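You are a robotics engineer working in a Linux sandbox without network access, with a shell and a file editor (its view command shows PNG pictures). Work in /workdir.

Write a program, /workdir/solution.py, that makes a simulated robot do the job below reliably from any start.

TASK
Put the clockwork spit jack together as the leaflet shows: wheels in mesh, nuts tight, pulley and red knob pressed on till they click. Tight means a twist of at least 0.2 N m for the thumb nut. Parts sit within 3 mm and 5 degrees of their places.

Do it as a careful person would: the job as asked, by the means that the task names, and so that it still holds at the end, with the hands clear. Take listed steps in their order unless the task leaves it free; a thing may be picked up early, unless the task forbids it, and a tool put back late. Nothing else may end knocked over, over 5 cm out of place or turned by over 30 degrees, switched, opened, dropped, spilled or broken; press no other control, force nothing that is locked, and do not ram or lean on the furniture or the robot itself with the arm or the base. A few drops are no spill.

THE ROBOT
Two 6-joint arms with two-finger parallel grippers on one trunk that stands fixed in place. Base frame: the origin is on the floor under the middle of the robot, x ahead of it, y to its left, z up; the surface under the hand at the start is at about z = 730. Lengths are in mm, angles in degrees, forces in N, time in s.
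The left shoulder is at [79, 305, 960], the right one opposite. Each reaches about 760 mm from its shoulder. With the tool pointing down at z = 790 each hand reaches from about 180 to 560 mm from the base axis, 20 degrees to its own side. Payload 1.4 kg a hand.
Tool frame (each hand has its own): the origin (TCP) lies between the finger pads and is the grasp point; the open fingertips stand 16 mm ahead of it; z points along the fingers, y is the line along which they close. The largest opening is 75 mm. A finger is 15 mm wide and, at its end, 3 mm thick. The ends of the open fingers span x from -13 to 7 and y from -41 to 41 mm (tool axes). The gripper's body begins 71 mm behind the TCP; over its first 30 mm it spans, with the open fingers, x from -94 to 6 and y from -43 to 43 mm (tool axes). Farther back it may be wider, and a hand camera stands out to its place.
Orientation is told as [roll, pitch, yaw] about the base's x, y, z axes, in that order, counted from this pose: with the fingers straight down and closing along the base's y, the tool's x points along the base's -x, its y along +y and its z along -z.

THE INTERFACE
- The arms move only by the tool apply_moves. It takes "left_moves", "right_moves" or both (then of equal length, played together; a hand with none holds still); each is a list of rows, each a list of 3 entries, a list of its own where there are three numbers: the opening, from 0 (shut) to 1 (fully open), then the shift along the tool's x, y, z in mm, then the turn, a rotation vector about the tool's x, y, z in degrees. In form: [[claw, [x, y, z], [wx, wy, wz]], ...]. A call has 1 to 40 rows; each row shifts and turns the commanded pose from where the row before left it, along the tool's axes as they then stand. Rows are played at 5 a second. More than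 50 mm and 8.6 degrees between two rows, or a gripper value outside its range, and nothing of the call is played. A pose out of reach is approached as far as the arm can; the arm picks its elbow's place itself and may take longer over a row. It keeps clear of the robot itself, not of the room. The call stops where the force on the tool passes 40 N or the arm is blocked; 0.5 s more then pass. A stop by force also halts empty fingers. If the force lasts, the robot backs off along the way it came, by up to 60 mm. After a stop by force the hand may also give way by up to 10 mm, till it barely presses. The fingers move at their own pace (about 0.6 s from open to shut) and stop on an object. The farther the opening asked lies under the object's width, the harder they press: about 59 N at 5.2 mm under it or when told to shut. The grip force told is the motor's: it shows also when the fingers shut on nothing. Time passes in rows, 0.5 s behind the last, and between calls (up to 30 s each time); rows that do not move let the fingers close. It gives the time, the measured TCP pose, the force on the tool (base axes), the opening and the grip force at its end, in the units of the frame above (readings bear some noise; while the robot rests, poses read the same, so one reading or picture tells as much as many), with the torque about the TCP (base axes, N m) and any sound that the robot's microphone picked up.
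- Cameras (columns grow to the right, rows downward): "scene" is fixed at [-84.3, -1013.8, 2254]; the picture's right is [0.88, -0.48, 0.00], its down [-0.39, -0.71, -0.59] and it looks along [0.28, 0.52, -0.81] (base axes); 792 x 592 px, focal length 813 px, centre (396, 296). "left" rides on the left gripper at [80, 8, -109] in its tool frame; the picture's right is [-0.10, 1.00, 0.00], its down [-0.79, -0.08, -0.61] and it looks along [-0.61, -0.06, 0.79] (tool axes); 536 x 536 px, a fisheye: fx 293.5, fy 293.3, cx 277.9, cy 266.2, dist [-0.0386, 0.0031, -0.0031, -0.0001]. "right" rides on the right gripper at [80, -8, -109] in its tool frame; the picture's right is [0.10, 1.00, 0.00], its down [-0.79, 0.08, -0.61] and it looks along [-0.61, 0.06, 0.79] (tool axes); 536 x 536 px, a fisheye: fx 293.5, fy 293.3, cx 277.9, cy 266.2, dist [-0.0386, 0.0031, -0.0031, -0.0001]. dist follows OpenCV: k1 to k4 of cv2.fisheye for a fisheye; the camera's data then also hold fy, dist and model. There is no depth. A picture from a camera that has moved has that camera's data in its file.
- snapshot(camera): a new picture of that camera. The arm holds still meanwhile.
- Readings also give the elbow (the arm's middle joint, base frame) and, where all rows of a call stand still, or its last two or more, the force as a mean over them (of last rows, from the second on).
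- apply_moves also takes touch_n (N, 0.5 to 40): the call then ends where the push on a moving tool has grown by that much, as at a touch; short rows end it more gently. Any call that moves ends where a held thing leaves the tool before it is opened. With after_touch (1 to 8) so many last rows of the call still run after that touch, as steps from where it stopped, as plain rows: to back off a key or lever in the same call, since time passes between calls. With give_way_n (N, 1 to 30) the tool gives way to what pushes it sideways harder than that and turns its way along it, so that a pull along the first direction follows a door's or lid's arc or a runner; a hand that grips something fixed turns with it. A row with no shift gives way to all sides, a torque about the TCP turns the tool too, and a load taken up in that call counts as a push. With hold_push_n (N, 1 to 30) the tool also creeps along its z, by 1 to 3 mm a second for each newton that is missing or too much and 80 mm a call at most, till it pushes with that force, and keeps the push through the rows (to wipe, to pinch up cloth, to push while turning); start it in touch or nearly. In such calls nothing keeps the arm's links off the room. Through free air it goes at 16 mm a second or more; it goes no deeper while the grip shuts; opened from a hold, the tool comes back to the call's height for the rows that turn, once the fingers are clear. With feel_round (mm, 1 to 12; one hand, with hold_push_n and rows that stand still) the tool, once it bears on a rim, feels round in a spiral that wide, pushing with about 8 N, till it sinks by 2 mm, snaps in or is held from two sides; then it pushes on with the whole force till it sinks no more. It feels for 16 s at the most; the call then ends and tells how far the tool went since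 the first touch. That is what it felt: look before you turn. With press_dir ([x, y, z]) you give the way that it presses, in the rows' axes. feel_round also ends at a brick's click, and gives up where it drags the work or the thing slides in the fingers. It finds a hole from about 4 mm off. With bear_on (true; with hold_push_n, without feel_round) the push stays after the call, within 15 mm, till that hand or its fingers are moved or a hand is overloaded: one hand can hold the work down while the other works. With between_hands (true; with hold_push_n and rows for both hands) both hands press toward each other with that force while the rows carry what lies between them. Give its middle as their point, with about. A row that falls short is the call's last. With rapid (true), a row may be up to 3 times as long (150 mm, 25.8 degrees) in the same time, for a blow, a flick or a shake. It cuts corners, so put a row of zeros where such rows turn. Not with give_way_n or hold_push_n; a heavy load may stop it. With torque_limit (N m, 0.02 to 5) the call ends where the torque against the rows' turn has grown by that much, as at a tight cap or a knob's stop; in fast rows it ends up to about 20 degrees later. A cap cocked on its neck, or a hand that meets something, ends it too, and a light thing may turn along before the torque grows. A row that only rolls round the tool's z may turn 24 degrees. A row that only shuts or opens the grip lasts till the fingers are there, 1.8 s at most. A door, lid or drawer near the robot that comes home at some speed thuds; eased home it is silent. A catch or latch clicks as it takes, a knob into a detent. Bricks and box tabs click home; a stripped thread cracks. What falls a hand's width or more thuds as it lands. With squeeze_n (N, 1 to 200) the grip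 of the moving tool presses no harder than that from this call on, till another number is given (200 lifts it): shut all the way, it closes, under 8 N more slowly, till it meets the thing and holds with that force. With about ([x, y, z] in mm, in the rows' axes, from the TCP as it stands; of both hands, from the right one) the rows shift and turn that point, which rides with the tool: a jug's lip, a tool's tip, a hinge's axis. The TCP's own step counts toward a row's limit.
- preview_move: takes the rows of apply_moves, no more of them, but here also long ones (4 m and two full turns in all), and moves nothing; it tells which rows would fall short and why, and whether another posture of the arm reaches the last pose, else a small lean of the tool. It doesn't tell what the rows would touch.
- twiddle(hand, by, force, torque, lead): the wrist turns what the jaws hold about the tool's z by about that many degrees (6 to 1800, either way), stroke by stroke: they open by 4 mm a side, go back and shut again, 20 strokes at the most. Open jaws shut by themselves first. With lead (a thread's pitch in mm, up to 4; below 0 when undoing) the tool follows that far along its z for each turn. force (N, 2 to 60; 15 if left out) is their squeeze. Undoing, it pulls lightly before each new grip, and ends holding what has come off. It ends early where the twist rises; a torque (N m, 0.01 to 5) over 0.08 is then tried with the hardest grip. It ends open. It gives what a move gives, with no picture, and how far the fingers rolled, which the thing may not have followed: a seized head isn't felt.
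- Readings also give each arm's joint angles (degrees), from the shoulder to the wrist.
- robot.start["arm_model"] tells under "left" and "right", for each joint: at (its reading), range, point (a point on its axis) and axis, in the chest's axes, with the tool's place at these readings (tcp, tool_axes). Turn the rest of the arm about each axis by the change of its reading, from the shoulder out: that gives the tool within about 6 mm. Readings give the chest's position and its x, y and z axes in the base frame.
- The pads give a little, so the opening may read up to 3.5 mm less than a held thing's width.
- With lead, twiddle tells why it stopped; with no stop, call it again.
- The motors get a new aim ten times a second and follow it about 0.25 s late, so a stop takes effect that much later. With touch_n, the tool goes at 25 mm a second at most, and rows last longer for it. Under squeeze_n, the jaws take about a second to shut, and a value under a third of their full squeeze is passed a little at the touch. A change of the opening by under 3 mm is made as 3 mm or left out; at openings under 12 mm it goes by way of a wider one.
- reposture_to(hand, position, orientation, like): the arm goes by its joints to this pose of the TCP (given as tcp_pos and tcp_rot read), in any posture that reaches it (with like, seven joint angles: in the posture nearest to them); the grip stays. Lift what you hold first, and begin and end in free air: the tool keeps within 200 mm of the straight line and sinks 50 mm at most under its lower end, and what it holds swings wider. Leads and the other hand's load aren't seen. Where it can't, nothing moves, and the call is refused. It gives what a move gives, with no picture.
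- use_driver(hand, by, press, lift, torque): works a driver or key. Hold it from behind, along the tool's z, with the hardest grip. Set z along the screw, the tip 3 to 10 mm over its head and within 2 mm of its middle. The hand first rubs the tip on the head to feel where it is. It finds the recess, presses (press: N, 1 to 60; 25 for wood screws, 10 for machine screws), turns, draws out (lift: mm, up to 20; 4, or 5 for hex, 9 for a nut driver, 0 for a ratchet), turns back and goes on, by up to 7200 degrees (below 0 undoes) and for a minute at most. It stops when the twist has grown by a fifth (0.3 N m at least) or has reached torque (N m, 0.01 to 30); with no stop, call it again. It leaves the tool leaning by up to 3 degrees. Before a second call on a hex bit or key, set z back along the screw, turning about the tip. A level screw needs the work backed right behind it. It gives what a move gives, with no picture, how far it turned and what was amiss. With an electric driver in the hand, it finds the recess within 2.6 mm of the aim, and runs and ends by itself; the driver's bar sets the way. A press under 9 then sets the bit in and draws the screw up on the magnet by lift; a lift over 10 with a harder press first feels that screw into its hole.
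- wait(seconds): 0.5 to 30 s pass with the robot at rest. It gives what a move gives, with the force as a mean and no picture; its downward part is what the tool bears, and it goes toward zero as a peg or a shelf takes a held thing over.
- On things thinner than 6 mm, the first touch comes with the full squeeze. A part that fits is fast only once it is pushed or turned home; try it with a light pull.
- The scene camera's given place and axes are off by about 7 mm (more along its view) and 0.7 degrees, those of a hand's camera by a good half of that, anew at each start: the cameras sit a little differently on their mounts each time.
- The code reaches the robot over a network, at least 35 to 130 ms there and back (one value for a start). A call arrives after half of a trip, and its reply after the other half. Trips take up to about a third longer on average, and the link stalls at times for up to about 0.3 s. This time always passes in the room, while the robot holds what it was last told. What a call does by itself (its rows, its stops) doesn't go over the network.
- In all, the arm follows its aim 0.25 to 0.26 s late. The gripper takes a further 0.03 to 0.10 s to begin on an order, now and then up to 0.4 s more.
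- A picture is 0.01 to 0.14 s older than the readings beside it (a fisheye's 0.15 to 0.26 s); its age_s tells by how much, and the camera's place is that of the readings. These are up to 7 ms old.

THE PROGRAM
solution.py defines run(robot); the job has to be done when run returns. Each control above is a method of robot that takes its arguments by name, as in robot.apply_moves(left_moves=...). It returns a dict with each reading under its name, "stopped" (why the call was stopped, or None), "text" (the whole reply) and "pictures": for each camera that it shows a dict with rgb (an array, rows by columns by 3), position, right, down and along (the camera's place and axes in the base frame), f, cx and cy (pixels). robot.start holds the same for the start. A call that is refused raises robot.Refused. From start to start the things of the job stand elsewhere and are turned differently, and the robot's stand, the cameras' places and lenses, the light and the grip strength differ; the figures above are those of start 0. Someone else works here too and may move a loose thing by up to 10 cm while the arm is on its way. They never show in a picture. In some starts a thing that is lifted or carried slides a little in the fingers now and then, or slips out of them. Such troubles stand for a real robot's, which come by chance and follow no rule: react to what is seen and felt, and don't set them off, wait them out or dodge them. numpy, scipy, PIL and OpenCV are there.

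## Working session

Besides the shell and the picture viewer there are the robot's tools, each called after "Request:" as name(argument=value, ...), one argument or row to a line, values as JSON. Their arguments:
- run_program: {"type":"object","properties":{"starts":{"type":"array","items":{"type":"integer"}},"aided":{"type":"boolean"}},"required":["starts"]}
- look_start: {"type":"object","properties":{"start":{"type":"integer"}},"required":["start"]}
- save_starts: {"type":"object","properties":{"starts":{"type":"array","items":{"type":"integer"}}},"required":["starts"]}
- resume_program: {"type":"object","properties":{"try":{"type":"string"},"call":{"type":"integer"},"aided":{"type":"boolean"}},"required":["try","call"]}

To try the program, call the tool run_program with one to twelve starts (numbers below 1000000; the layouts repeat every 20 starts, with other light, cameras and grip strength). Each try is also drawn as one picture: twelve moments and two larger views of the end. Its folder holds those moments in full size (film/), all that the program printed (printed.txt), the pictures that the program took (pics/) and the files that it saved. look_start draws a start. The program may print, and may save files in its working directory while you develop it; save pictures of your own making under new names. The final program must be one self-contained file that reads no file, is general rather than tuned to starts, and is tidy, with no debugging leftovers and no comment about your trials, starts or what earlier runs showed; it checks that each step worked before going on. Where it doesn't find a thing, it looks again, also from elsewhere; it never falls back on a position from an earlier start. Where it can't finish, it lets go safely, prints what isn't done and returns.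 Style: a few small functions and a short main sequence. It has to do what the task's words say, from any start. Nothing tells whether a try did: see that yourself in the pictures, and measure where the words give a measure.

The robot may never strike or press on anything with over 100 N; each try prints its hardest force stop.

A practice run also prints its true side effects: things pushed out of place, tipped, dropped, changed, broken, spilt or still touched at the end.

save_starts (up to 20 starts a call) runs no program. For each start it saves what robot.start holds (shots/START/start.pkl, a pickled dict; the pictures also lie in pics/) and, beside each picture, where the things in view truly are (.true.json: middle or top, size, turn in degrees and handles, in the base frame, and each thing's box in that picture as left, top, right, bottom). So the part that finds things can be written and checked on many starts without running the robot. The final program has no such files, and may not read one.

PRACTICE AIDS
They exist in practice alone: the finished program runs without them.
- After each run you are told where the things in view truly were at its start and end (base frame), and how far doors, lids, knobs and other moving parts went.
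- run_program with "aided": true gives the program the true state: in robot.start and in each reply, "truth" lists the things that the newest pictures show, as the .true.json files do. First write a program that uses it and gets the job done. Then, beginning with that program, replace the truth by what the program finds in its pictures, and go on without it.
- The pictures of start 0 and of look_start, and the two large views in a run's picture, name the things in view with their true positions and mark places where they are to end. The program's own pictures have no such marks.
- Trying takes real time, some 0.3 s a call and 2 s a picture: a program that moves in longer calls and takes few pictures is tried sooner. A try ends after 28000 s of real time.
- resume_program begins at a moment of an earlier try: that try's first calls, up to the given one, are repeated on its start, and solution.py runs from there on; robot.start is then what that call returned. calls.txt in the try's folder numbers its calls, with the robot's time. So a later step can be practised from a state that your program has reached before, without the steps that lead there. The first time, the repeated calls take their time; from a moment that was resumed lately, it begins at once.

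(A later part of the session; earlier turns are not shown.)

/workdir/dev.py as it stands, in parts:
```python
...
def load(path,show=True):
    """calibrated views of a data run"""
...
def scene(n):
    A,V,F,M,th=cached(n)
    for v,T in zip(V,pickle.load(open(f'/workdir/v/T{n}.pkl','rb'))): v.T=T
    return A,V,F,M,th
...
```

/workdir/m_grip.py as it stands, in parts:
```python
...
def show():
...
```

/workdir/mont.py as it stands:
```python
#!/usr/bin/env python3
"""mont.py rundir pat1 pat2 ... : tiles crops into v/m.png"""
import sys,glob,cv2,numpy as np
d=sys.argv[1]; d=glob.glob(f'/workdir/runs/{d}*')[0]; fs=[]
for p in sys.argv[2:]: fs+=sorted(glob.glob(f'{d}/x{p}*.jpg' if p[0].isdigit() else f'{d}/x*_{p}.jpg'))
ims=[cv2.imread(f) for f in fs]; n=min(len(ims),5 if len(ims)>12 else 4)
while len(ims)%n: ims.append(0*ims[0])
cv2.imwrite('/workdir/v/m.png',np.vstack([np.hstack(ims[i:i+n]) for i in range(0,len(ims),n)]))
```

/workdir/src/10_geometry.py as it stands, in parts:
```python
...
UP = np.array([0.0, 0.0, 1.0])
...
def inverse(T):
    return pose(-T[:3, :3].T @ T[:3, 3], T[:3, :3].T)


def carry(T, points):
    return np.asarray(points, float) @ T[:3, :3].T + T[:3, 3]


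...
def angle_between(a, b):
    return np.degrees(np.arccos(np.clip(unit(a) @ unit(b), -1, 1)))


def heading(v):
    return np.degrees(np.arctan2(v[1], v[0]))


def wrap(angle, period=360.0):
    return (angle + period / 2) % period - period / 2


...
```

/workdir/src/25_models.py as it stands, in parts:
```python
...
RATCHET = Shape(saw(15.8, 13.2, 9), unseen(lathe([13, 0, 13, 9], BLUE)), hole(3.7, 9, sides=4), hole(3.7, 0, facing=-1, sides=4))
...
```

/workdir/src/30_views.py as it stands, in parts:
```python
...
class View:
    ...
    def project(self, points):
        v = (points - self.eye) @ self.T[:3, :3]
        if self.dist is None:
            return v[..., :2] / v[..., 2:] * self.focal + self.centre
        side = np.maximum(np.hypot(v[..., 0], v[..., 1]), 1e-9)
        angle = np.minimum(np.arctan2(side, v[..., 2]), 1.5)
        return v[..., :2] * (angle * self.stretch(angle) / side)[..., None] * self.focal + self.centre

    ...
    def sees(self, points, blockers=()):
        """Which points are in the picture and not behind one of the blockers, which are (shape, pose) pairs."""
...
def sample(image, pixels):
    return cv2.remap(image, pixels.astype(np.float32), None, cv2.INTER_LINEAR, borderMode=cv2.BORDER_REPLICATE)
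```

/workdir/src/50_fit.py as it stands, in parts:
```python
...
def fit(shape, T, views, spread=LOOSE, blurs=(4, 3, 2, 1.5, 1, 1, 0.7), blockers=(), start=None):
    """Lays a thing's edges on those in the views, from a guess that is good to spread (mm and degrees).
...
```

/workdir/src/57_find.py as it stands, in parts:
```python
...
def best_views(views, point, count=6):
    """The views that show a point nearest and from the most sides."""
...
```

View /workdir/v/m.png

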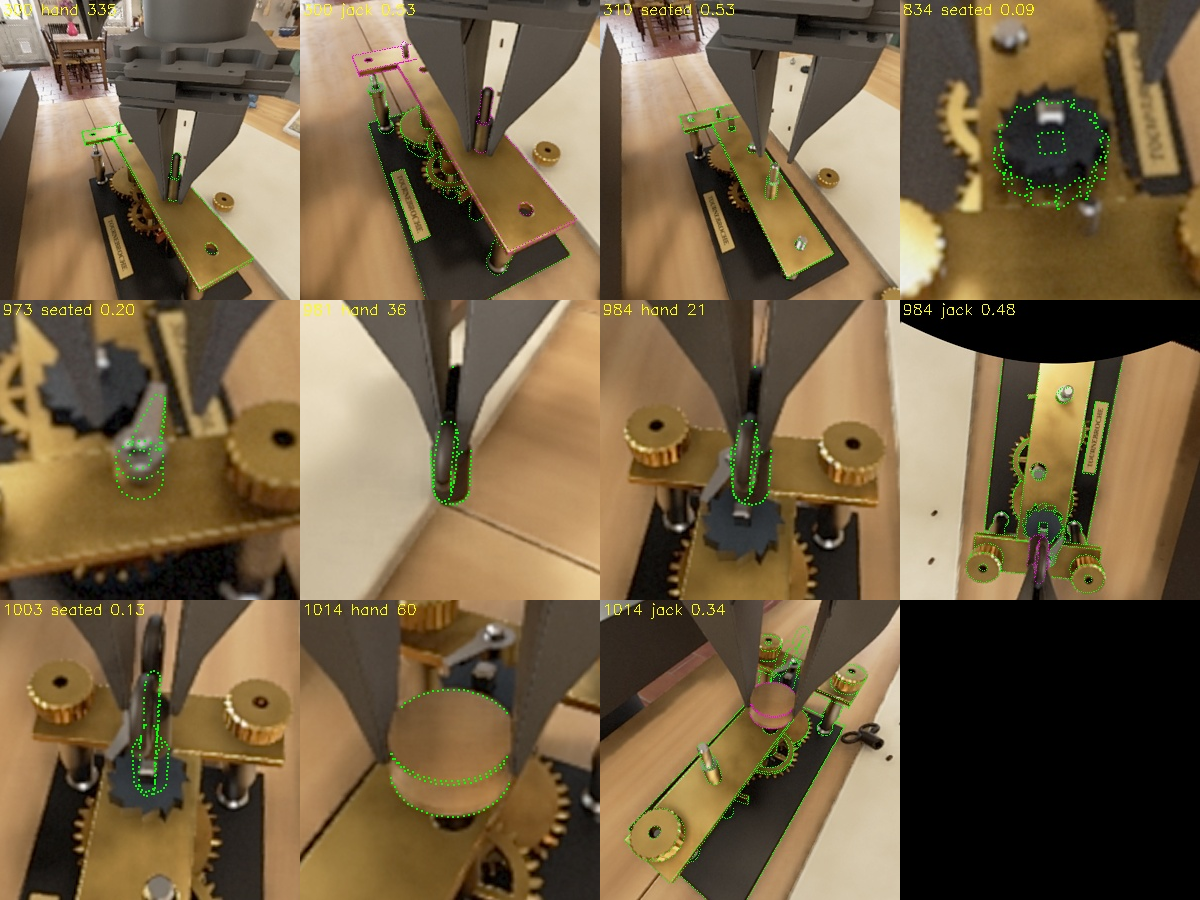

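```bash
cd /workdir/runs/029_start13; grep -E "##|!!" log.txt | awk -F'[][]' '$2>=322 && $2<=396' | cut -c1-200 | grep -v "^\[[0-9]*\] [lr] " ; echo ....;  grep -E "##" log.txt | awk -F'[][]' '$2>=512 && $2<=665' | cut -c1-180
```

```text
[322] ## in hand (63, array([ 0.1, -0.1,  0. , -0.1,  0.1,  0.1])) (50, array([-1.8, -0.3,  2.4,  0. , -0.8,  0.1]))
[322] ## jack 0.39 [ 1.1 -0.3  3.8  0.3 -0.  -0.1]
[327] ## tap [0. 0.] 0.0 [-1.2 -0.8 -7.4] [ 0.4 -0.6  6.4] 17.35
[327] ## end [-1.2 -0.8  3.9  0.4  0.1  0.2]
[331] ## seated thumb nut 0.51 [ 0.9 -0.7  0.3 -0.   0.1 -0.1]
[333] ## jack 0.58 [-1.  -0.   1.7  0.5  0.   0.2]
[343] ## stroke 0 240 None [2.7 1.2 1.6] [ 0.6 -1.7  0.9] 0.04
[350] ## stroke 240 240 None [1.8 0.5 0.5] [ 1.4 -1.3  1. ] 0.21
[357] ## stroke 480 240 None [ 1.3 -0.1  0.3] [ 0.5 -1.3  3.3] 0.09
[364] ## stroke 720 240 None [-4.1 -3.4  0.8] [-0.9 -2.5  1.5] 0.13
[369] ## stroke 960 240 None [-2.2 -2.4  1.4] [-1.4 -2.   3.2] 0.04
[376] ## stroke 1200 16 stopped in row 3 (left hand): the torque grew by the amount asked; the commanded pose is now the measured one [ 1.5 -0.5  1.3] [ 1.9 -0.4  2.6] -0.03
[393] ## tighten [0.13, 0.34, 0.29, 0.33, 0.33, 0.29, 0.29, 0.3, 0.31, 0.33, 0.5]
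[396] ## ===== s9 clock 862.5 cpu 91 MB 380 20:46
....
[512] ## seated thumb nut 0.37 [ 0.4  1.3 -0.3  0.  -0.   0.5]
[516] ## jack 0.59 [-0.4  1.4  0.7  0.2  0.2  0.5]
[521] ## stroke 0 208 None [0.7 0.3 0.1] [-0.3 -3.   0. ] 0.08
[526] ## stroke 208 208 None [ 0.3  0.2 -0.4] [-0.1 -2.3  0.4] 0.05
[531] ## stroke 416 208 None [ 0.2  0.2 -0.5] [-0.4 -1.6  1. ] 0.07
[536] ## stroke 624 208 None [ 0.9  0.2 -0.6] [ 0.4 -2.1 -0.2] 0.04
[541] ## stroke 832 208 None [ 0.9  0.1 -0. ] [ 0.5 -2.1  0.1] 0.04
[546] ## stroke 1040 208 None [ 0.8  0.1 -0.7] [-0.3 -1.9  0.2] 0.06
[551] ## stroke 1248 208 None [ 0.8  0.1 -1.9] [ 0.  -3.   1.1] 0.05
[556] ## stroke 1456 208 None [ 1.6  0.4 -0.5] [ 0.  -3.4 -0.9] 0.05
[561] ## stroke 1664 208 None [ 1.5  0.4 -0.7] [ 1.8 -4.8 -0.2] 0.07
[566] ## stroke 1872 200 None [ 1.   0.4 -0.6] [ 0.7 -2.  -0.3] 0.08
[571] ## stroke 2072 96 stopped in row 15 (left hand): the torque grew by the amount asked; the commanded pose is now the measured one [ 0.3 -1.5 -0.6] [-1.2  0.5 -0.3] -0.05
[583] ## tighten [0.26, 0.23, 0.27, 0.38, 0.38, 0.51]
[586] ## ===== s11 clock 1337.5 cpu 101 MB 380 20:51
[586] ## plan ratchet 0 cost 2.1 1.1 1
[589] ## approach ratchet left 49 [-1.  -0.3 -0.2  0.   0.  -0.8] 31.6 [-1.3  0.  18.9] [ 0.2  0.  -1. ]
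[595] ## at [-0.4 -0.4  0.3] [ 0.4  0.6 -1.6  0.7  0.2 -0.2]
[598] ## in hand (44, array([ 0. , -0.1,  0.5, -0. ,  0.9, -0.1])) (36, array([-1.6, -0.3,  2.9,  0.2,  0.3, -0.4]))
[598] ## next True 2.8 0
[598] ## next True 2.8 0
[601] ## in hand (18, array([-0.1, -0. ,  0.3, -0.1,  0.4, -0.3])) (21, array([ -8.2,  -0.1,  10. ,   0. , -34.6,  -0.1]))
[601] ## jack 0.44 [ 1.2 -0.1  3.1  0.7 -0.2 -0.1]
[607] ## tap [0. 0.] 0.0 [ 0.1  0.2 -8.8] [ 1.5 -1.3 -0.1] 412.54
[608] ## slide 0 [0. 0.] -4.0 [0.6 1.4 7.5] [-0.9 -1.8  6.4]
[609] ## slide 0 [-0.7  0.7] -2.0 [0.4 1.4 7.4] [-1.1 -3.5  7.2]
[610] ## slide 0 [-0. -2.] -2.0 [0.5 1.1 7.5] [-1.5 -0.2  5.5]
[611] ## slide 0 [2.1 2.1] -2.0 [0.2 0.7 7.4] [-0.4 -5.3  7.6]
[612] ## slide 0 [-3.  0.] -2.0 [0.2 0.2 7.5] [ 0.9 -3.1  6.5]
[613] ## slide 0 [ 2.1 -2.1] -2.0 [0.1 0.4 7.4] [-2.2  0.4  5.5]
[614] ## slide 0 [0. 3.] -2.0 [ 0.1 -0.5  7.8] [ 1.1 -3.9  3.6]
[615] ## slide 0 [-2.1 -2.1] -2.0 [-1.6 -2.4  3.9] [-0.4  0.6  5.9]
[616] ## slide 0 [ 3. -0.] -2.0 [-1.1 -2.   4. ] [-2.  -0.9  5. ]
[617] ## slide 0 [-2.1  2.1] -2.0 [-1.4 -2.3  4.7] [ 1.4 -4.6  2.5]
[618] ## slide 0 [ 0. -3.] -2.0 [-1.5 -2.5  4.3] [-0.6  0.9  3.3]
[619] ## slide 0 [2.1 2.1] -2.0 [-1.3 -1.9  4.3] [ 0.3 -3.4  4.9]
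[620] ## slide 0 [-3.  0.] -2.0 [-1.5 -2.5  4.4] [ 2.3 -2.8  3.1]
[620] ## TROUBLE the ratchet doesn't go home
[621] ## next False 0.6 0
[624] ## in hand (29, array([ 0.2, -0.4, -0.5,  0.3, -0.5, -0.3])) (19, array([ 0.3, -0.3, -1.3,  0.2, -3. , -0.2]))
[627] ## down [-1.3 -0.5 -2.4 -0.4  0.3  0.2] [ 1.  -0.1  3.6]
[638] ## inspect ratchet 34 ((3.032999164300147, 29.99185426364507), 0)
[638] ## plan ratchet 0 cost 2.1 1.1 1
[640] ## approach ratchet left 40 [ 3.  -0.   0.   0.   0.  -0.3] 31.6 [-1.2 -0.7 18.9] [ 0.2  0.1 -1. ]
[643] ## at [ 0.2 -0.4  0.8] [ 0.1  0.2 -1.   1.   0.1 -0.3]
[646] ## in hand (15, array([ 0.3, -0.2,  0.2,  0. ,  0.1,  0.1])) (19, array([ -4.7,  -0.4,   5.6,   0.1, -31.2,  -0. ]))
[646] ## next True 8.3 0
[646] ## next True 8.3 0
[648] ## in hand (12, array([-0.4,  0.1,  0.1,  0.1, -0.4, -0.3])) (10, array([-0.8, -0.1,  0.4,  0.1, -3. , -0.2]))
[648] ## jack 0.58 [-2.4  0.5  3.3  0.4  0.3  0.1]
[653] ## tap [0. 0.] 0.0 [ 0.1  0.  -7.3] [0.8 0.4 3.3] 38.08
[654] ## slide 0 [0. 0.] -4.0 [ 0.7 -1.8 11.5] [3.7 2.2 9.3]
[655] ## slide 0 [-0.7  0.7] 6.542538543113892 [ 1.3 -0.7 11.9] [4.3 2.1 6.9]
[656] ## slide 0 [-0. -2.] 6.925267213422217 [ 1.3 -0.6 12.4] [1.1 2.8 5.9]
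[657] ## slide 0 [2.1 2.1] 7.4273696429896745 [ 1.3 -0.3 12.3] [-0.1  0.   4.3]
[658] ## slide 0 [-3.  0.] 7.30042284630224 [ 1.7 -0.3 12.7] [3.3 0.1 3.1]
[659] ## slide 0 [ 2.1 -2.1] 7.6709982158810135 [ 1.9 -0.3 12.4] [-0.6  3.1  3.1]
[660] ## slide 0 [0. 3.] 7.413791247938207 [3.2 1.5 9.4] [ 1.9 -1.5  0.9]
[661] ## slide 0 [0. 3.] -2.0 [2.7 0.9 7. ] [0.7 1.6 7. ]
[662] ## slide 0 [-2.1 -2.1] -2.0 [2.9 0.4 6.8] [2.8 3.6 6.7]
[663] ## slide 0 [ 3. -0.] -2.0 [3.5 0.6 6.9] [-0.8  2.6  5. ]
[664] ## slide 0 [-2.1  2.1] -2.0 [3.1 0.8 7.4] [3.3 0.9 4.6]
[665] ## slide 0 [ 0. -3.] -2.0 [3.2 0.2 6.9] [0.4 4.7 6.2]
```

```bash
cd /workdir; sed -n 100,156p dev.py; ls runs/027_start12 | head -20; ls runs | tr '\n' ' '; df -h /workdir | tail -1
```

```text
            out.append(dict(run=r,name=t['name'],c=c,yaw=t['yaw']+heading(W[:3,0]),tilt=t.get('tilt',0),views=vs,t=t))
    return out
def load2(path):
    """raw views of a data2 run"""
    st,log=pickle.load(open(path+'/log2.pkl','rb')); A=arms_of(st)
    fs=[f for f in sorted(glob.glob(path+'/pics/*.png')) if '/000_' not in f]; assert len(fs)==len(log)
    for l,f in zip(log,fs):
        p=dict(st['pictures'][l['side']]); p['rgb']=cv2.imread(f)[...,::-1].copy()
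        l['v']=A[l['side']].own(View(p),l['q'],l['width'])
    return st,log,A
def calib2(path):
    st,log,A=load2(path)
    for side,a in A.items(): find_mount(a,[l['v'] for l in log if l['tag']=='claw' and l['side']==side])
    V=[l['v'] for l in log if l['tag']=='frame']; fr=Thing(FRAME,None,frame); S=[]
    R=[(v,*find_frame(v.arm.own(v,v.q,v.width))) for v in V]; R=[r for r in R if r[2]>.45]
    way=unit(sum(r[1][:3,0]*r[2] for r in R)); R=[r for r in R if r[1][:3,0]@way>.9]; fr.T=level(R[0][1],742)
    calibrate(list(A.values()),[Sighting(v,fr,inverse(v.T)@T,H) for v,T,sc,H in R])
    for l in log: A[l['side']].own(l['v'],l['q'],l['width'])
    m=calibrate(list(A.values()),sightings_of(fr,V))
    for l in log: A[l['side']].own(l['v'],l['q'],l['width'])
    return st,log,A,fr
NAMES={'spring barrel':barrel,'large wheel':large_wheel,'small wheel':small_wheel,'fan fly':fly,'steel pillar':pillar,'brass bridge':bridge,'ratchet':ratchet,'steel pawl':pawl,'winding key':key,'bronze bell':bell,'thumb nut':nut,'boxwood pulley':pulley,'bell knob':knob,'jack frame':frame}
def rundir(n): return sorted(glob.glob(f'/workdir/runs/02[678]_start{n}'))[-1]
def truth_of(st,log):
    out=[]
    for th in [st['truth']]+[l['truth'] for l in log]:
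        for t in th:
            if t['name'] in NAMES and not any(o['name']==t['name'] and np.linalg.norm(np.subtract(o['centre'],t['centre']))<5 for o in out): out.append(t)
    return out
def cached(n,redo=False):
    """views calibrated on frame and mat; truth in the calibrated world"""
    f=f'/workdir/v/C{n}.pkl'
    if redo or not os.path.exists(f):
        st,log,A,fr=calib2(rundir(n)); V=[l['v'] for l in log if l['tag']!='claw']; mat=Thing(MAT_SHAPE,find_mat(V,fr.T[:3,3])[0])
        for it in range(2):
            m=calibrate(list(A.values()),sightings_of(fr,[v for v in V if np.linalg.norm(v.eye-fr.middle)<400])+sightings_of(mat,V,[fr.body]))
            for l in log: A[l['side']].own(l['v'],l['q'],l['width'])
        print(n,len(m),np.percentile(m,[25,50,75,90]),flush=True)
        pickle.dump(({k:(a.fault,a.mount_seen) for k,a in A.items()},fr.T,mat.T),open(f,'wb'))
    st,log,A=load2(rundir(n)); F,frT,matT=pickle.load(open(f,'rb'))
    for k,a in A.items(): a.fault,a.mount_seen=F[k]
    V=[A[l['side']].own(l['v'],l['q'],l['width']) for l in log if l['tag']!='claw']; th=truth_of(st,log)
    t=[t for t in th if 'frame' in t['name']][0]; R=matT[:3,:3]; W=pose(frT[:3,3]-R@[*t['centre'][:2],742],R); W[2,3]=0
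    for t in th: t['c']=carry(W,t['centre']); t['kind']=NAMES[t['name']]; t['yaw']+=heading(W[:3,0])
    return A,V,frT,matT,th
def scene(n):
    A,V,F,M,th=cached(n)
    for v,T in zip(V,pickle.load(open(f'/workdir/v/T{n}.pkl','rb'))): v.T=T
    return A,V,F,M,th
def say(*a): pass
def snap(*a): pass
def bench_of(n):
    A,V,F,M,th=scene(n); B=Bench.__new__(Bench); B.arms=list(A.values()); B.mat=Thing(MAT_SHAPE,M); B.frame=Thing(FRAME,F,frame); B.known=(None,None); B.lost={}
    B.things=[B.frame,Thing(BRIDGE,pickle.load(open(f'/workdir/v/P{n}.pkl','rb'))[1],bridge)]
    for a in B.arms: a.white=white_of([v for v in V if v.arm is a][-6:],B.mat)
    return B,V,th
K={k.name:k for k in NAMES.values()}
calls.txt
film
film.png
log.txt
log2.pkl
pics
printed.txt
solution.py
wr.pk
002_start0 003_start0 004_start0 005_start0 005_start1 005_start2 005_start3 006_start12 006_start2 006_start3 007_start0 008_start12 008_start13 008_start3 008_start8 009_start13 009_start3 009_start9 010_start13 011_start13 012_start13 013_start13 014_start13 015_start13 016_start13 017_start13 018_start13 019_start13 020_start13 021_start13 022_start13 023_start13 024_start13 025_start0 025_start5 025_start7 026_start0 026_start1 026_start2 026_start3 026_start4 026_start5 026_start6 026_start7 026_start8 026_start9 027_start10 027_start11 027_start12 027_start13 027_start14 027_start15 027_start16 027_start17 027_start18 027_start19 028_start1 029_start13 /dev/vda        252G  3.6G   78G   5% /
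```

```bash
cd /workdir; cat > _s.py <<'E'
import pickle,glob,numpy as np
for n in range(20):
    p=sorted(glob.glob(f'/workdir/runs/02[678]_start{n}'))[-1]
    st,log=pickle.load(open(p+'/log2.pkl','rb')); seen={}
    for k,th in enumerate([st['truth']]+[l['truth'] for l in log]):
        for t in th:
            L=seen.setdefault(t['name'],[])
            if not any(np.linalg.norm(np.subtract(c,t['centre']))<5 for _,c in L): L.append((k,t['centre']))
    print(n,{k:v for k,v in seen.items() if len(v)>(3 if 'nut' in k or 'pillar' in k else 1)}, list(seen) if n==0 else '')
E
python3 _s.py
```

```text
0 {} ['jack frame', 'spring barrel', 'large wheel', 'small wheel', 'fan fly', 'steel pillar', 'brass bridge', 'ratchet', 'steel pawl', 'winding key', 'bronze bell', 'thumb nut', 'boxwood pulley', 'bell knob']
1 {} 
2 {} 
3 {} 
4 {} 
5 {} 
6 {} 
7 {} 
8 {} 
9 {} 
10 {} 
11 {} 
12 {} 
13 {} 
14 {} 
15 {} 
16 {} 
17 {} 
18 {} 
19 {} 
```

```bash
cd /workdir/runs/029_start13; sed -n '/^\[437\]/,/^\[480\]/p' log.txt | cut -c1-260 | sed 's/stopped in row/ST/; s/the commanded pose is now the measured one//' ; sed -n '/^\[100\]/,/^\[112\]/p' log.txt | cut -c1-200
```

```text
[437] ## jack 0.41 [-0.2  0.8  5.6  0.4  0.1  0.1]
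[438] l 2  [238.0, 124.9, 839.7] F [-0.9, -0.9, 1.0] M [0.03, -0.01, 0.01] w 34.9 0.1 
[439] l 2  [239.0, 126.2, 843.9] F [-0.3, -0.8, -0.7] M [-0.05, 0.02, 0.01] w 34.9 0.0 
[440] l 2  [240.5, 124.1, 842.0] F [-0.2, -0.7, -0.3] M [0.04, 0.03, 0.03] w 34.9 0.1 
[441] l 4  [238.6, 124.6, 826.6] F [-0.2, -0.2, 1.1] M [0.03, 0.06, -0.04] w 34.9 0.0 
[442] l 13  [240.5, 122.6, 831.9] F [2.1, -0.8, -0.8] M [0.0, 0.0, -0.04] w 34.9 0.1 
[443] l 2  [238.5, 125.5, 828.9] F [-2.2, 0.5, 0.9] M [-0.02, -0.03, -0.02] w 34.9 0.0 
[444] l 2  [243.4, 125.9, 833.5] F [-1.9, 1.0, -1.0] M [0.0, 0.05, -0.02] w 34.9 0.0 
[445] l 1 {'squeeze_n': 25} [243.0, 126.4, 833.3] F [-0.5, 0.5, -0.2] M [-0.01, 0.01, 0.04] w 24.8 21.5 
[446] l 23 {'torque_limit': 0.15} [238.8, 119.0, 828.6] F [2.6, -1.9, 1.0] M [-0.03, 0.15, 0.05] w 24.5 22.1 
[446] ## stroke 0 176 None [ 2.2 -3.1  1.2] [ 2.6 -1.9  1. ] 0.05
[447] l 1  [238.6, 119.0, 828.8] F [2.3, 0.6, 0.0] M [-0.04, 0.1, -0.02] w 24.5 22.6 
[448] l 1  [238.6, 119.0, 828.8] F [0.4, 0.0, -0.7] M [0.01, -0.02, 0.01] w 35.5 0.1 
[449] l 23  [239.7, 123.4, 831.6] F [3.8, -1.2, -1.0] M [0.04, 0.01, -0.07] w 35.5 0.0 
[450] l 2  [239.2, 125.1, 828.6] F [-1.0, -0.7, 3.6] M [0.09, -0.06, 0.03] w 35.5 0.1 
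[451] l 1 {'squeeze_n': 25} [241.9, 124.3, 829.3] F [0.2, 0.1, 4.1] M [0.02, -0.04, 0.04] w 25.0 21.3 
[452] l 23 {'torque_limit': 0.15} [238.4, 120.0, 825.7] F [0.8, -0.6, 0.8] M [0.01, -0.06, 0.07] w 24.5 22.1 
[452] ## stroke 176 176 None [ 1.5 -2.4 -1.3] [ 0.8 -0.6  0.8] 0.07
[453] l 1  [238.6, 120.1, 825.8] F [0.6, -0.5, -0.9] M [0.13, -0.02, 0.04] w 24.5 21.4 
[454] l 1  [238.5, 119.8, 826.0] F [0.3, -0.5, -1.1] M [0.01, 0.0, 0.01] w 35.5 0.0 
[455] l 23  [240.4, 123.9, 831.2] F [2.4, -1.6, 0.0] M [0.0, 0.05, 0.02] w 35.5 0.0 
[456] l 2  [239.5, 125.8, 828.8] F [-1.6, 1.3, 5.3] M [0.1, -0.1, 0.04] w 35.5 0.0 
[457] l 1 {'squeeze_n': 25} [241.9, 125.1, 828.7] F [-0.8, 0.0, 4.5] M [0.07, -0.04, 0.0] w 25.0 20.2 
[458] l 23 {'torque_limit': 0.15} [238.7, 121.7, 825.6] F [1.9, 1.9, -1.6] M [-0.01, 0.07, 0.09] w 24.7 22.8 
[458] ## stroke 352 176 None [ 1.6 -0.7 -0.8] [ 1.9  1.9 -1.6] 0.09
[459] l 1  [238.9, 121.8, 825.8] F [0.9, 0.2, -1.4] M [0.03, 0.09, 0.04] w 24.7 22.9 
[460] l 1  [239.1, 121.8, 826.0] F [0.2, -0.9, -0.5] M [0.03, 0.0, -0.02] w 34.7 0.0 
[461] l 23  [239.3, 124.3, 831.0] F [2.0, 0.2, 0.9] M [-0.03, 0.03, -0.02] w 34.7 0.2 
[462] l 2  [239.8, 126.5, 828.7] F [-0.5, 0.3, 5.0] M [0.07, -0.05, 0.0] w 34.7 0.1 
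[463] l 1 {'squeeze_n': 25} [241.9, 125.1, 828.5] F [-1.0, -0.3, 4.5] M [0.07, 0.01, 0.04] w 24.8 20.8 
[464] l 23 {'torque_limit': 0.15} [260.5, 125.1, 827.6] F [0.7, 0.7, -0.4] M [-0.05, -0.01, -0.06] w 0.5 0.0 !! ST 12 (left hand): the held thing left the tool; 
[464] ## stroke 528 72 ST 12 (left hand): the held thing left the tool;  [21.   2.   0.2] [ 0.7  0.7 -0.4] -0.05
[465] l 1  [261.5, 125.5, 828.0] F [1.9, -1.8, -0.9] M [0.07, -0.01, 0.05] w 0.0 44.5 
[466] l 1  [258.5, 135.6, 828.3] F [1.0, 1.5, 2.0] M [0.0, 0.02, 0.07] w 34.7 0.1 
[467] l 12  [237.1, 124.6, 830.5] F [1.5, -0.1, 0.4] M [0.02, 0.01, 0.01] w 34.9 0.1 
[468] l 2  [237.3, 125.7, 828.7] F [-0.9, 1.7, 4.8] M [-0.06, -0.11, 0.05] w 34.9 0.0 
[469] l 2  [238.1, 126.2, 828.7] F [-1.9, 1.1, 4.2] M [-0.01, -0.06, 0.02] w 34.9 0.0 
[470] l 1 {'squeeze_n': 60} [241.5, 124.6, 828.9] F [-1.5, 1.5, 2.1] M [-0.03, -0.05, 0.05] w 24.5 58.0 
[471] l 1  [241.7, 124.9, 828.7] F [-2.7, 2.1, 4.5] M [0.1, 0.05, 0.35] w 24.5 58.1 
[472] l 1  [242.2, 126.5, 828.5] F [-1.6, -1.3, 0.2] M [0.14, 0.11, 0.3] w 24.5 58.2 
[473] l 1  [241.5, 124.9, 828.6] F [-0.6, 0.3, 2.0] M [0.04, 0.24, 0.33] w 24.5 57.8 
[474] l 1  [241.5, 124.7, 828.4] F [-0.7, 1.4, 1.7] M [-0.01, 0.09, 0.33] w 24.5 57.5 
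[475] l 1  [241.5, 124.7, 828.3] F [-1.3, 0.2, 1.7] M [0.02, 0.19, 0.34] w 24.5 58.3 
[476] l 1  [241.7, 124.6, 828.2] F [-0.8, -0.6, 1.0] M [0.16, 0.16, 0.32] w 24.5 57.9 
[477] l 1  [241.9, 124.8, 828.1] F [-1.6, -1.0, 0.3] M [0.1, 0.02, 0.43] w 24.5 58.5 
[477] ## tighten [0.35, 0.3, 0.33, 0.33, 0.34, 0.32, 0.43]
[478] l 1  [242.7, 125.2, 827.9] F [-0.6, 1.1, 4.5] M [-0.2, -0.2, 0.09] w 24.5 57.9 
[479] l 1  [241.4, 126.4, 827.8] F [-0.6, 1.0, 2.7] M [0.01, -0.02, 0.01] w 35.5 0.0 
[480] l 6  [240.2, 128.7, 858.2] F [-0.3, -0.4, -1.2] M [-0.02, -0.04, 0.0] w 35.5 0.1 
[100] l 1 {'squeeze_n': 60} [512.2, -14.8, 795.3] F [-3.9, 3.4, -0.1] M [-0.09, -0.17, 0.0] w 5.6 58.4 
[101] l 5  [515.1, -17.5, 819.4] F [-3.4, 1.9, -14.3] M [0.1, -0.15, 0.01] w 5.6 58.6 
[102] ## in hand (1073, array([ 1.3,  0.1,  0.4, -0.3, -0. , -0.1])) (894, array([ 1.3,  0.1,  0.4, -0.3, -0. , -0.1]))
[102] ## next False 0.2 0
[102] ## next False 0.2 0
[103] l 40  [327.4, 25.3, 882.5] F [3.0, -1.4, -13.4] M [0.12, -0.1, -0.03] w 5.6 58.2 
[104] l 13  [286.7, 46.7, 804.2] F [-0.1, -0.3, -12.3] M [0.17, -0.09, 0.0] w 5.6 57.8 
[105] ## in hand (1302, array([ 0. ,  0. , -0.1, -0. , -0. , -0. ])) (401, array([-4.5, -0.1, -2.7,  0.7, -9.3, -1.6]))
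[106] l 4  [287.9, 53.4, 791.0] F [0.6, -0.5, -11.0] M [0.12, -0.06, -0.01] w 5.6 57.9 
[107] l 8  [286.9, 48.9, 784.2] F [0.4, 2.0, -8.1] M [0.1, 0.13, -0.07] w 5.6 57.8 
[108] l 3  [290.5, 48.3, 784.1] F [-2.8, 1.7, -9.3] M [0.05, -0.15, -0.02] w 5.6 57.4 
[108] ## down [ 7.6 -7.3  3.1  0.  -0.1 -0.2] [-2.8  1.7 -9.3]
[109] l 2  [289.3, 49.3, 782.5] F [-4.1, 2.1, -0.2] M [-0.09, -0.47, -0.03] w 5.6 58.1 
[110] l 1  [289.8, 48.5, 782.8] F [-0.7, 0.2, 0.6] M [0.04, 0.0, 0.02] w 13.7 0.1 
[111] l 12  [292.1, 49.2, 853.6] F [-1.0, 0.0, -1.2] M [0.0, -0.01, 0.02] w 13.7 0.1 
[112] ## jack 0.63 [-1.3  0.9  1.7 -0.  -0.1 -0.1]
```

```bash
cd /workdir; python3 mont.py 029 0589 0598 0601 0638 0640 0646 0683 0685 0691 0813 0816 0822
```

```text
(no output)
```

View /workdir/v/m.png

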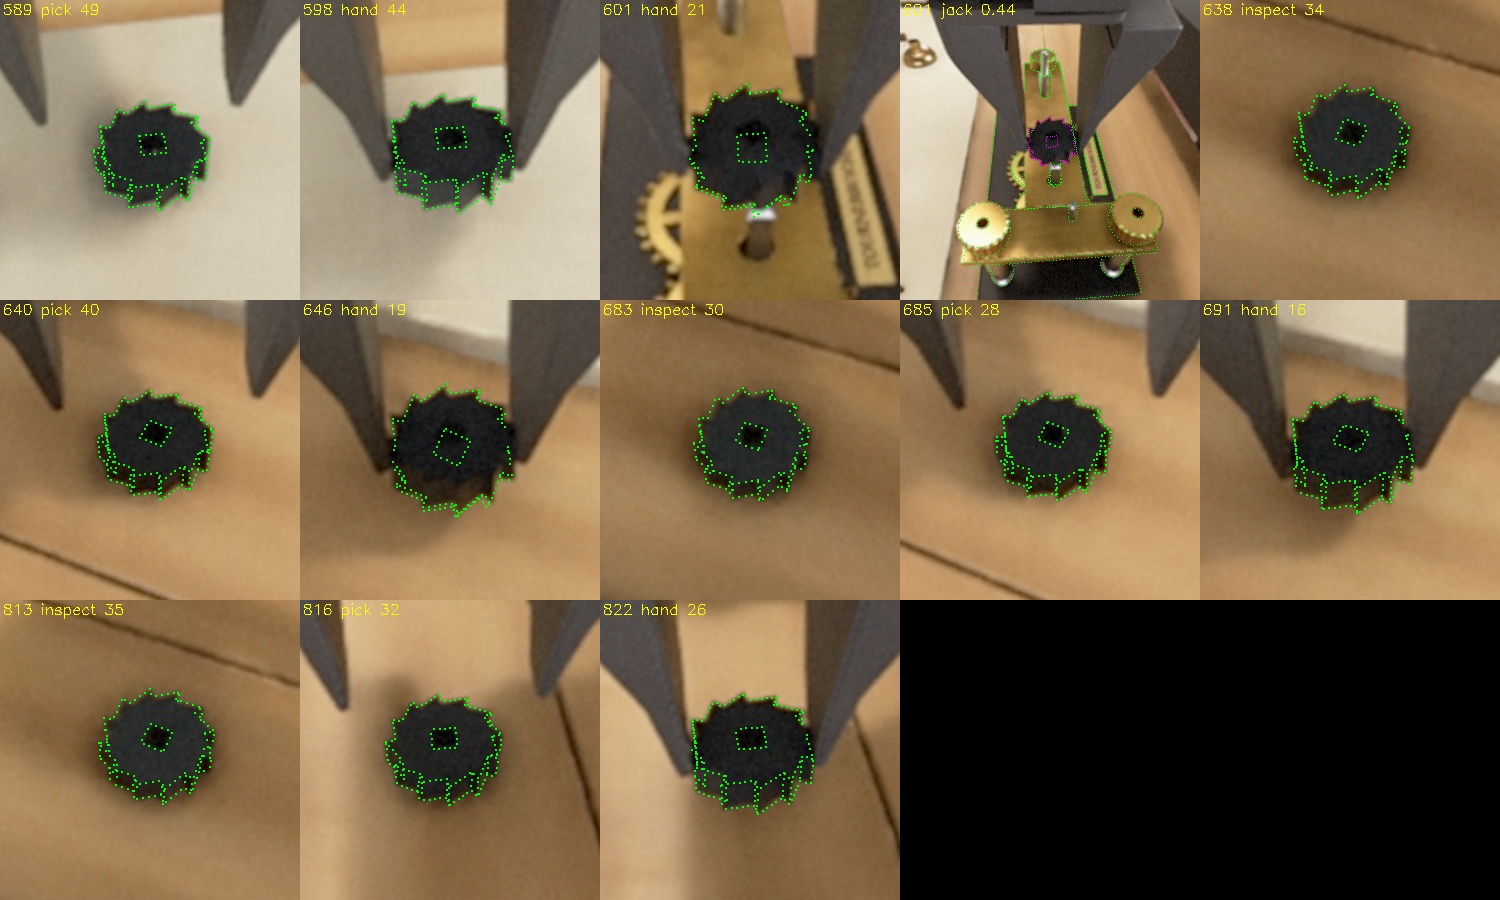

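```bash
cd /workdir; export OMP_NUM_THREADS=1 OPENBLAS_NUM_THREADS=1; cat > _s.py <<'E'
from dev import *
def square(T,views,show=None):
    """complex 4th harmonic of the darkness round the hole"""
    out=[]
    up=T[2,2]>0
    u=np.arange(-8,8.1,.4); X,Y=np.meshgrid(u,u,indexing='ij'); Z=X+1j*Y
    for v in views:
        T1=fit(RATCHET,T,[v],np.array([1.5,1.5,1,.5,.5,1]),(2,1.5,1,.7))[0]
        face=9.0*(carry(inverse(T1),v.eye)[2]>4.5)
        P=carry(T1,np.dstack([X,Y,0*X+face]))
        if not v.sees(P[::10,::10].reshape(-1,3)).all(): continue
        g=sample(v.rgb.astype(np.float32),v.project(P)).mean(2)
        rim=np.median(g[(abs(Z)>5.5)&(abs(Z)<8)]); d=np.abs(g-rim); d=np.minimum(d,np.percentile(d[abs(Z)<3],50))
        c=(d**2*Z*(abs(Z)<5)).sum()/(d**2*(abs(Z)<5)).sum(); W=Z-c
        h=-(d*np.exp(-.5*((abs(W)-3.7)/.9)**2)*(W/abs(W))**4).sum()/(40)
        out.append(h)
        if show is not None: show.append(cv2.resize(np.clip((g-rim)*6+128,0,255).astype(np.uint8),(82,82)))
    return np.array(out)
rows=[]
for n in range(20):
    A,V,F,M,th=scene(n); S=pickle.load(open(f'v/S{n}.pkl','rb')); T=[T for k,T in S if k=='ratchet'][0]; t=[t for t in th if t['name']=='ratchet'][0]
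    vs=best_views(V,T[:3,3],8); sh=[]; h=square(T,vs,sh)
    err=wrap(heading(T[:3,0])+np.degrees(np.angle(h))/4-t['yaw'],90); e=wrap(heading(T[:3,0])+np.degrees(np.angle(h.sum()))/4-t['yaw'],90)
    print(n,round(angle_between(T[:3,2],UP)),'all',round(e),round(abs(h.sum()),1),'model',round(wrap(heading(T[:3,0])-t['yaw'],30)),np.round(err),np.round(abs(h),1),[round(np.linalg.norm(v.eye-T[:3,3])) for v in vs[:3]])
    rows.append(np.hstack((sh+[sh[0]*0]*8)[:8]))
cv2.imwrite('v/m.png',np.hstack([np.vstack(rows[:10]),np.vstack(rows[10:])]))
E
python3 _s.py
```

```text
0 48 all 12 46.8 model 8 [20. 15.  9. 14. 12. 10. 11.] [ 3.1  5.6  8.6 10.4  4.4  9.4  6.3] [221, 271, 272]
1 0 all 0 61.8 model -1 [ 8.  0. -1.  2. -1.  0.] [ 0.4 29.8  8.8  9.6 11.   2.4] [220, 247, 265]
2 5 all 4 20.7 model 2 [ 3. 39.  4. 16.] [17.9  1.5  2.9  1.6] [231, 241, 297]
3 25 all -1 15.2 model 4 [  2. -28.   2. -20.   7.] [11.3  0.6  2.6  2.6  1.3] [226, 290, 304]
4 0 all 3 77.9 model 0 [-2.  2. 10.  0.  0.  2. -5.  5.] [10.3 13.  11.6  7.3 14.2  8.8  2.  13.8] [259, 231, 278]
5 35 all 4 47.5 model 5 [ 5.  3.  2. 11.  7.  4.] [ 7.4  6.7 16.3  2.2  5.3 10.2] [274, 292, 263]
6 1 all 1 79.9 model 0 [  1.   4. -24.   2. -11.   5.   9.  -2.] [23.7  6.5  1.8 26.6  5.9  4.7  3.5 12.7] [241, 249, 275]
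7 0 all -1 105.2 model -1 [-2. -4. -1.  0. -4.  2.] [ 9.8  9.9 42.6 21.5 14.   8. ] [232, 241, 266]
8 0 all 1 101.5 model 0 [ 1. -6. -0.  4. -0.  2.  9.] [40.9  5.5 19.5 15.2  6.2  6.8 10. ] [236, 245, 255]
9 0 all 2 72.2 model 0 [13. -0.  5.  3.  3. -1.  5.  2.] [ 3.5 30.2  3.3 10.  11.4  8.3  2.9  4.4] [230, 236, 246]
10 40 all -7 96.4 model -7 [ -7.  -5.  -4.  -7.  -9. -10.  41.] [14.9  6.3  6.8 50.2  7.2 12.9  1.4] [227, 283, 288]
11 0 all -1 126.3 model -1 [ 0.  2. -0. -1. -5.  4.] [12.1  8.6 48.  29.2 18.5 11.6] [247, 250, 250]
12 0 all 3 58.8 model -1 [ 4.  2.  3.  6. 13. -1. -0.  1.] [ 6.5  6.2 16.4 11.3  3.1  1.7 11.8  3.1] [236, 267, 272]
13 0 all 1 30.3 model -1 [ 3. -2.  1. -6.  4.] [6.2 9.6 5.2 2.8 7.2] [290, 292, 308]
14 0 all 1 77.2 model 0 [ 0.  1. -3.  2. -9. 33.] [ 0.7 56.6  3.8 13.5  4.9  1.5] [234, 255, 304]
15 0 all -1 97.9 model -2 [-8. -1.  3.  1. -2. -1. -4.  2.] [11.6 31.1 10.2  9.9  3.1 15.3 10.1  8.9] [229, 245, 244]
16 0 all 0 91.5 model 0 [-2.  1. -0. -2. -2.  0.  2.  5.] [ 9.1 10.8 14.4  5.1 13.1 22.7  5.3 11.9] [258, 258, 227]
17 0 all -1 144.2 model -1 [-0. -7. -1.  1. -2. -1. -3.  0.] [51.2  8.9 21.9 13.9 14.6 10.8  8.3 15.8] [238, 244, 250]
18 0 all 0 32.0 model -1 [-2. -0.  4. -2. -3. -1.  1.] [3.  8.7 4.7 3.5 5.4 3.4 3.8] [224, 274, 293]
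19 0 all -2 86.2 model 5 [  2.   2.  -3.   5.  -1.   0.  -2. -14.] [ 4.2 11.2 31.4  6.7 16.7  6.4  4.8  9.5] [232, 268, 279]
```

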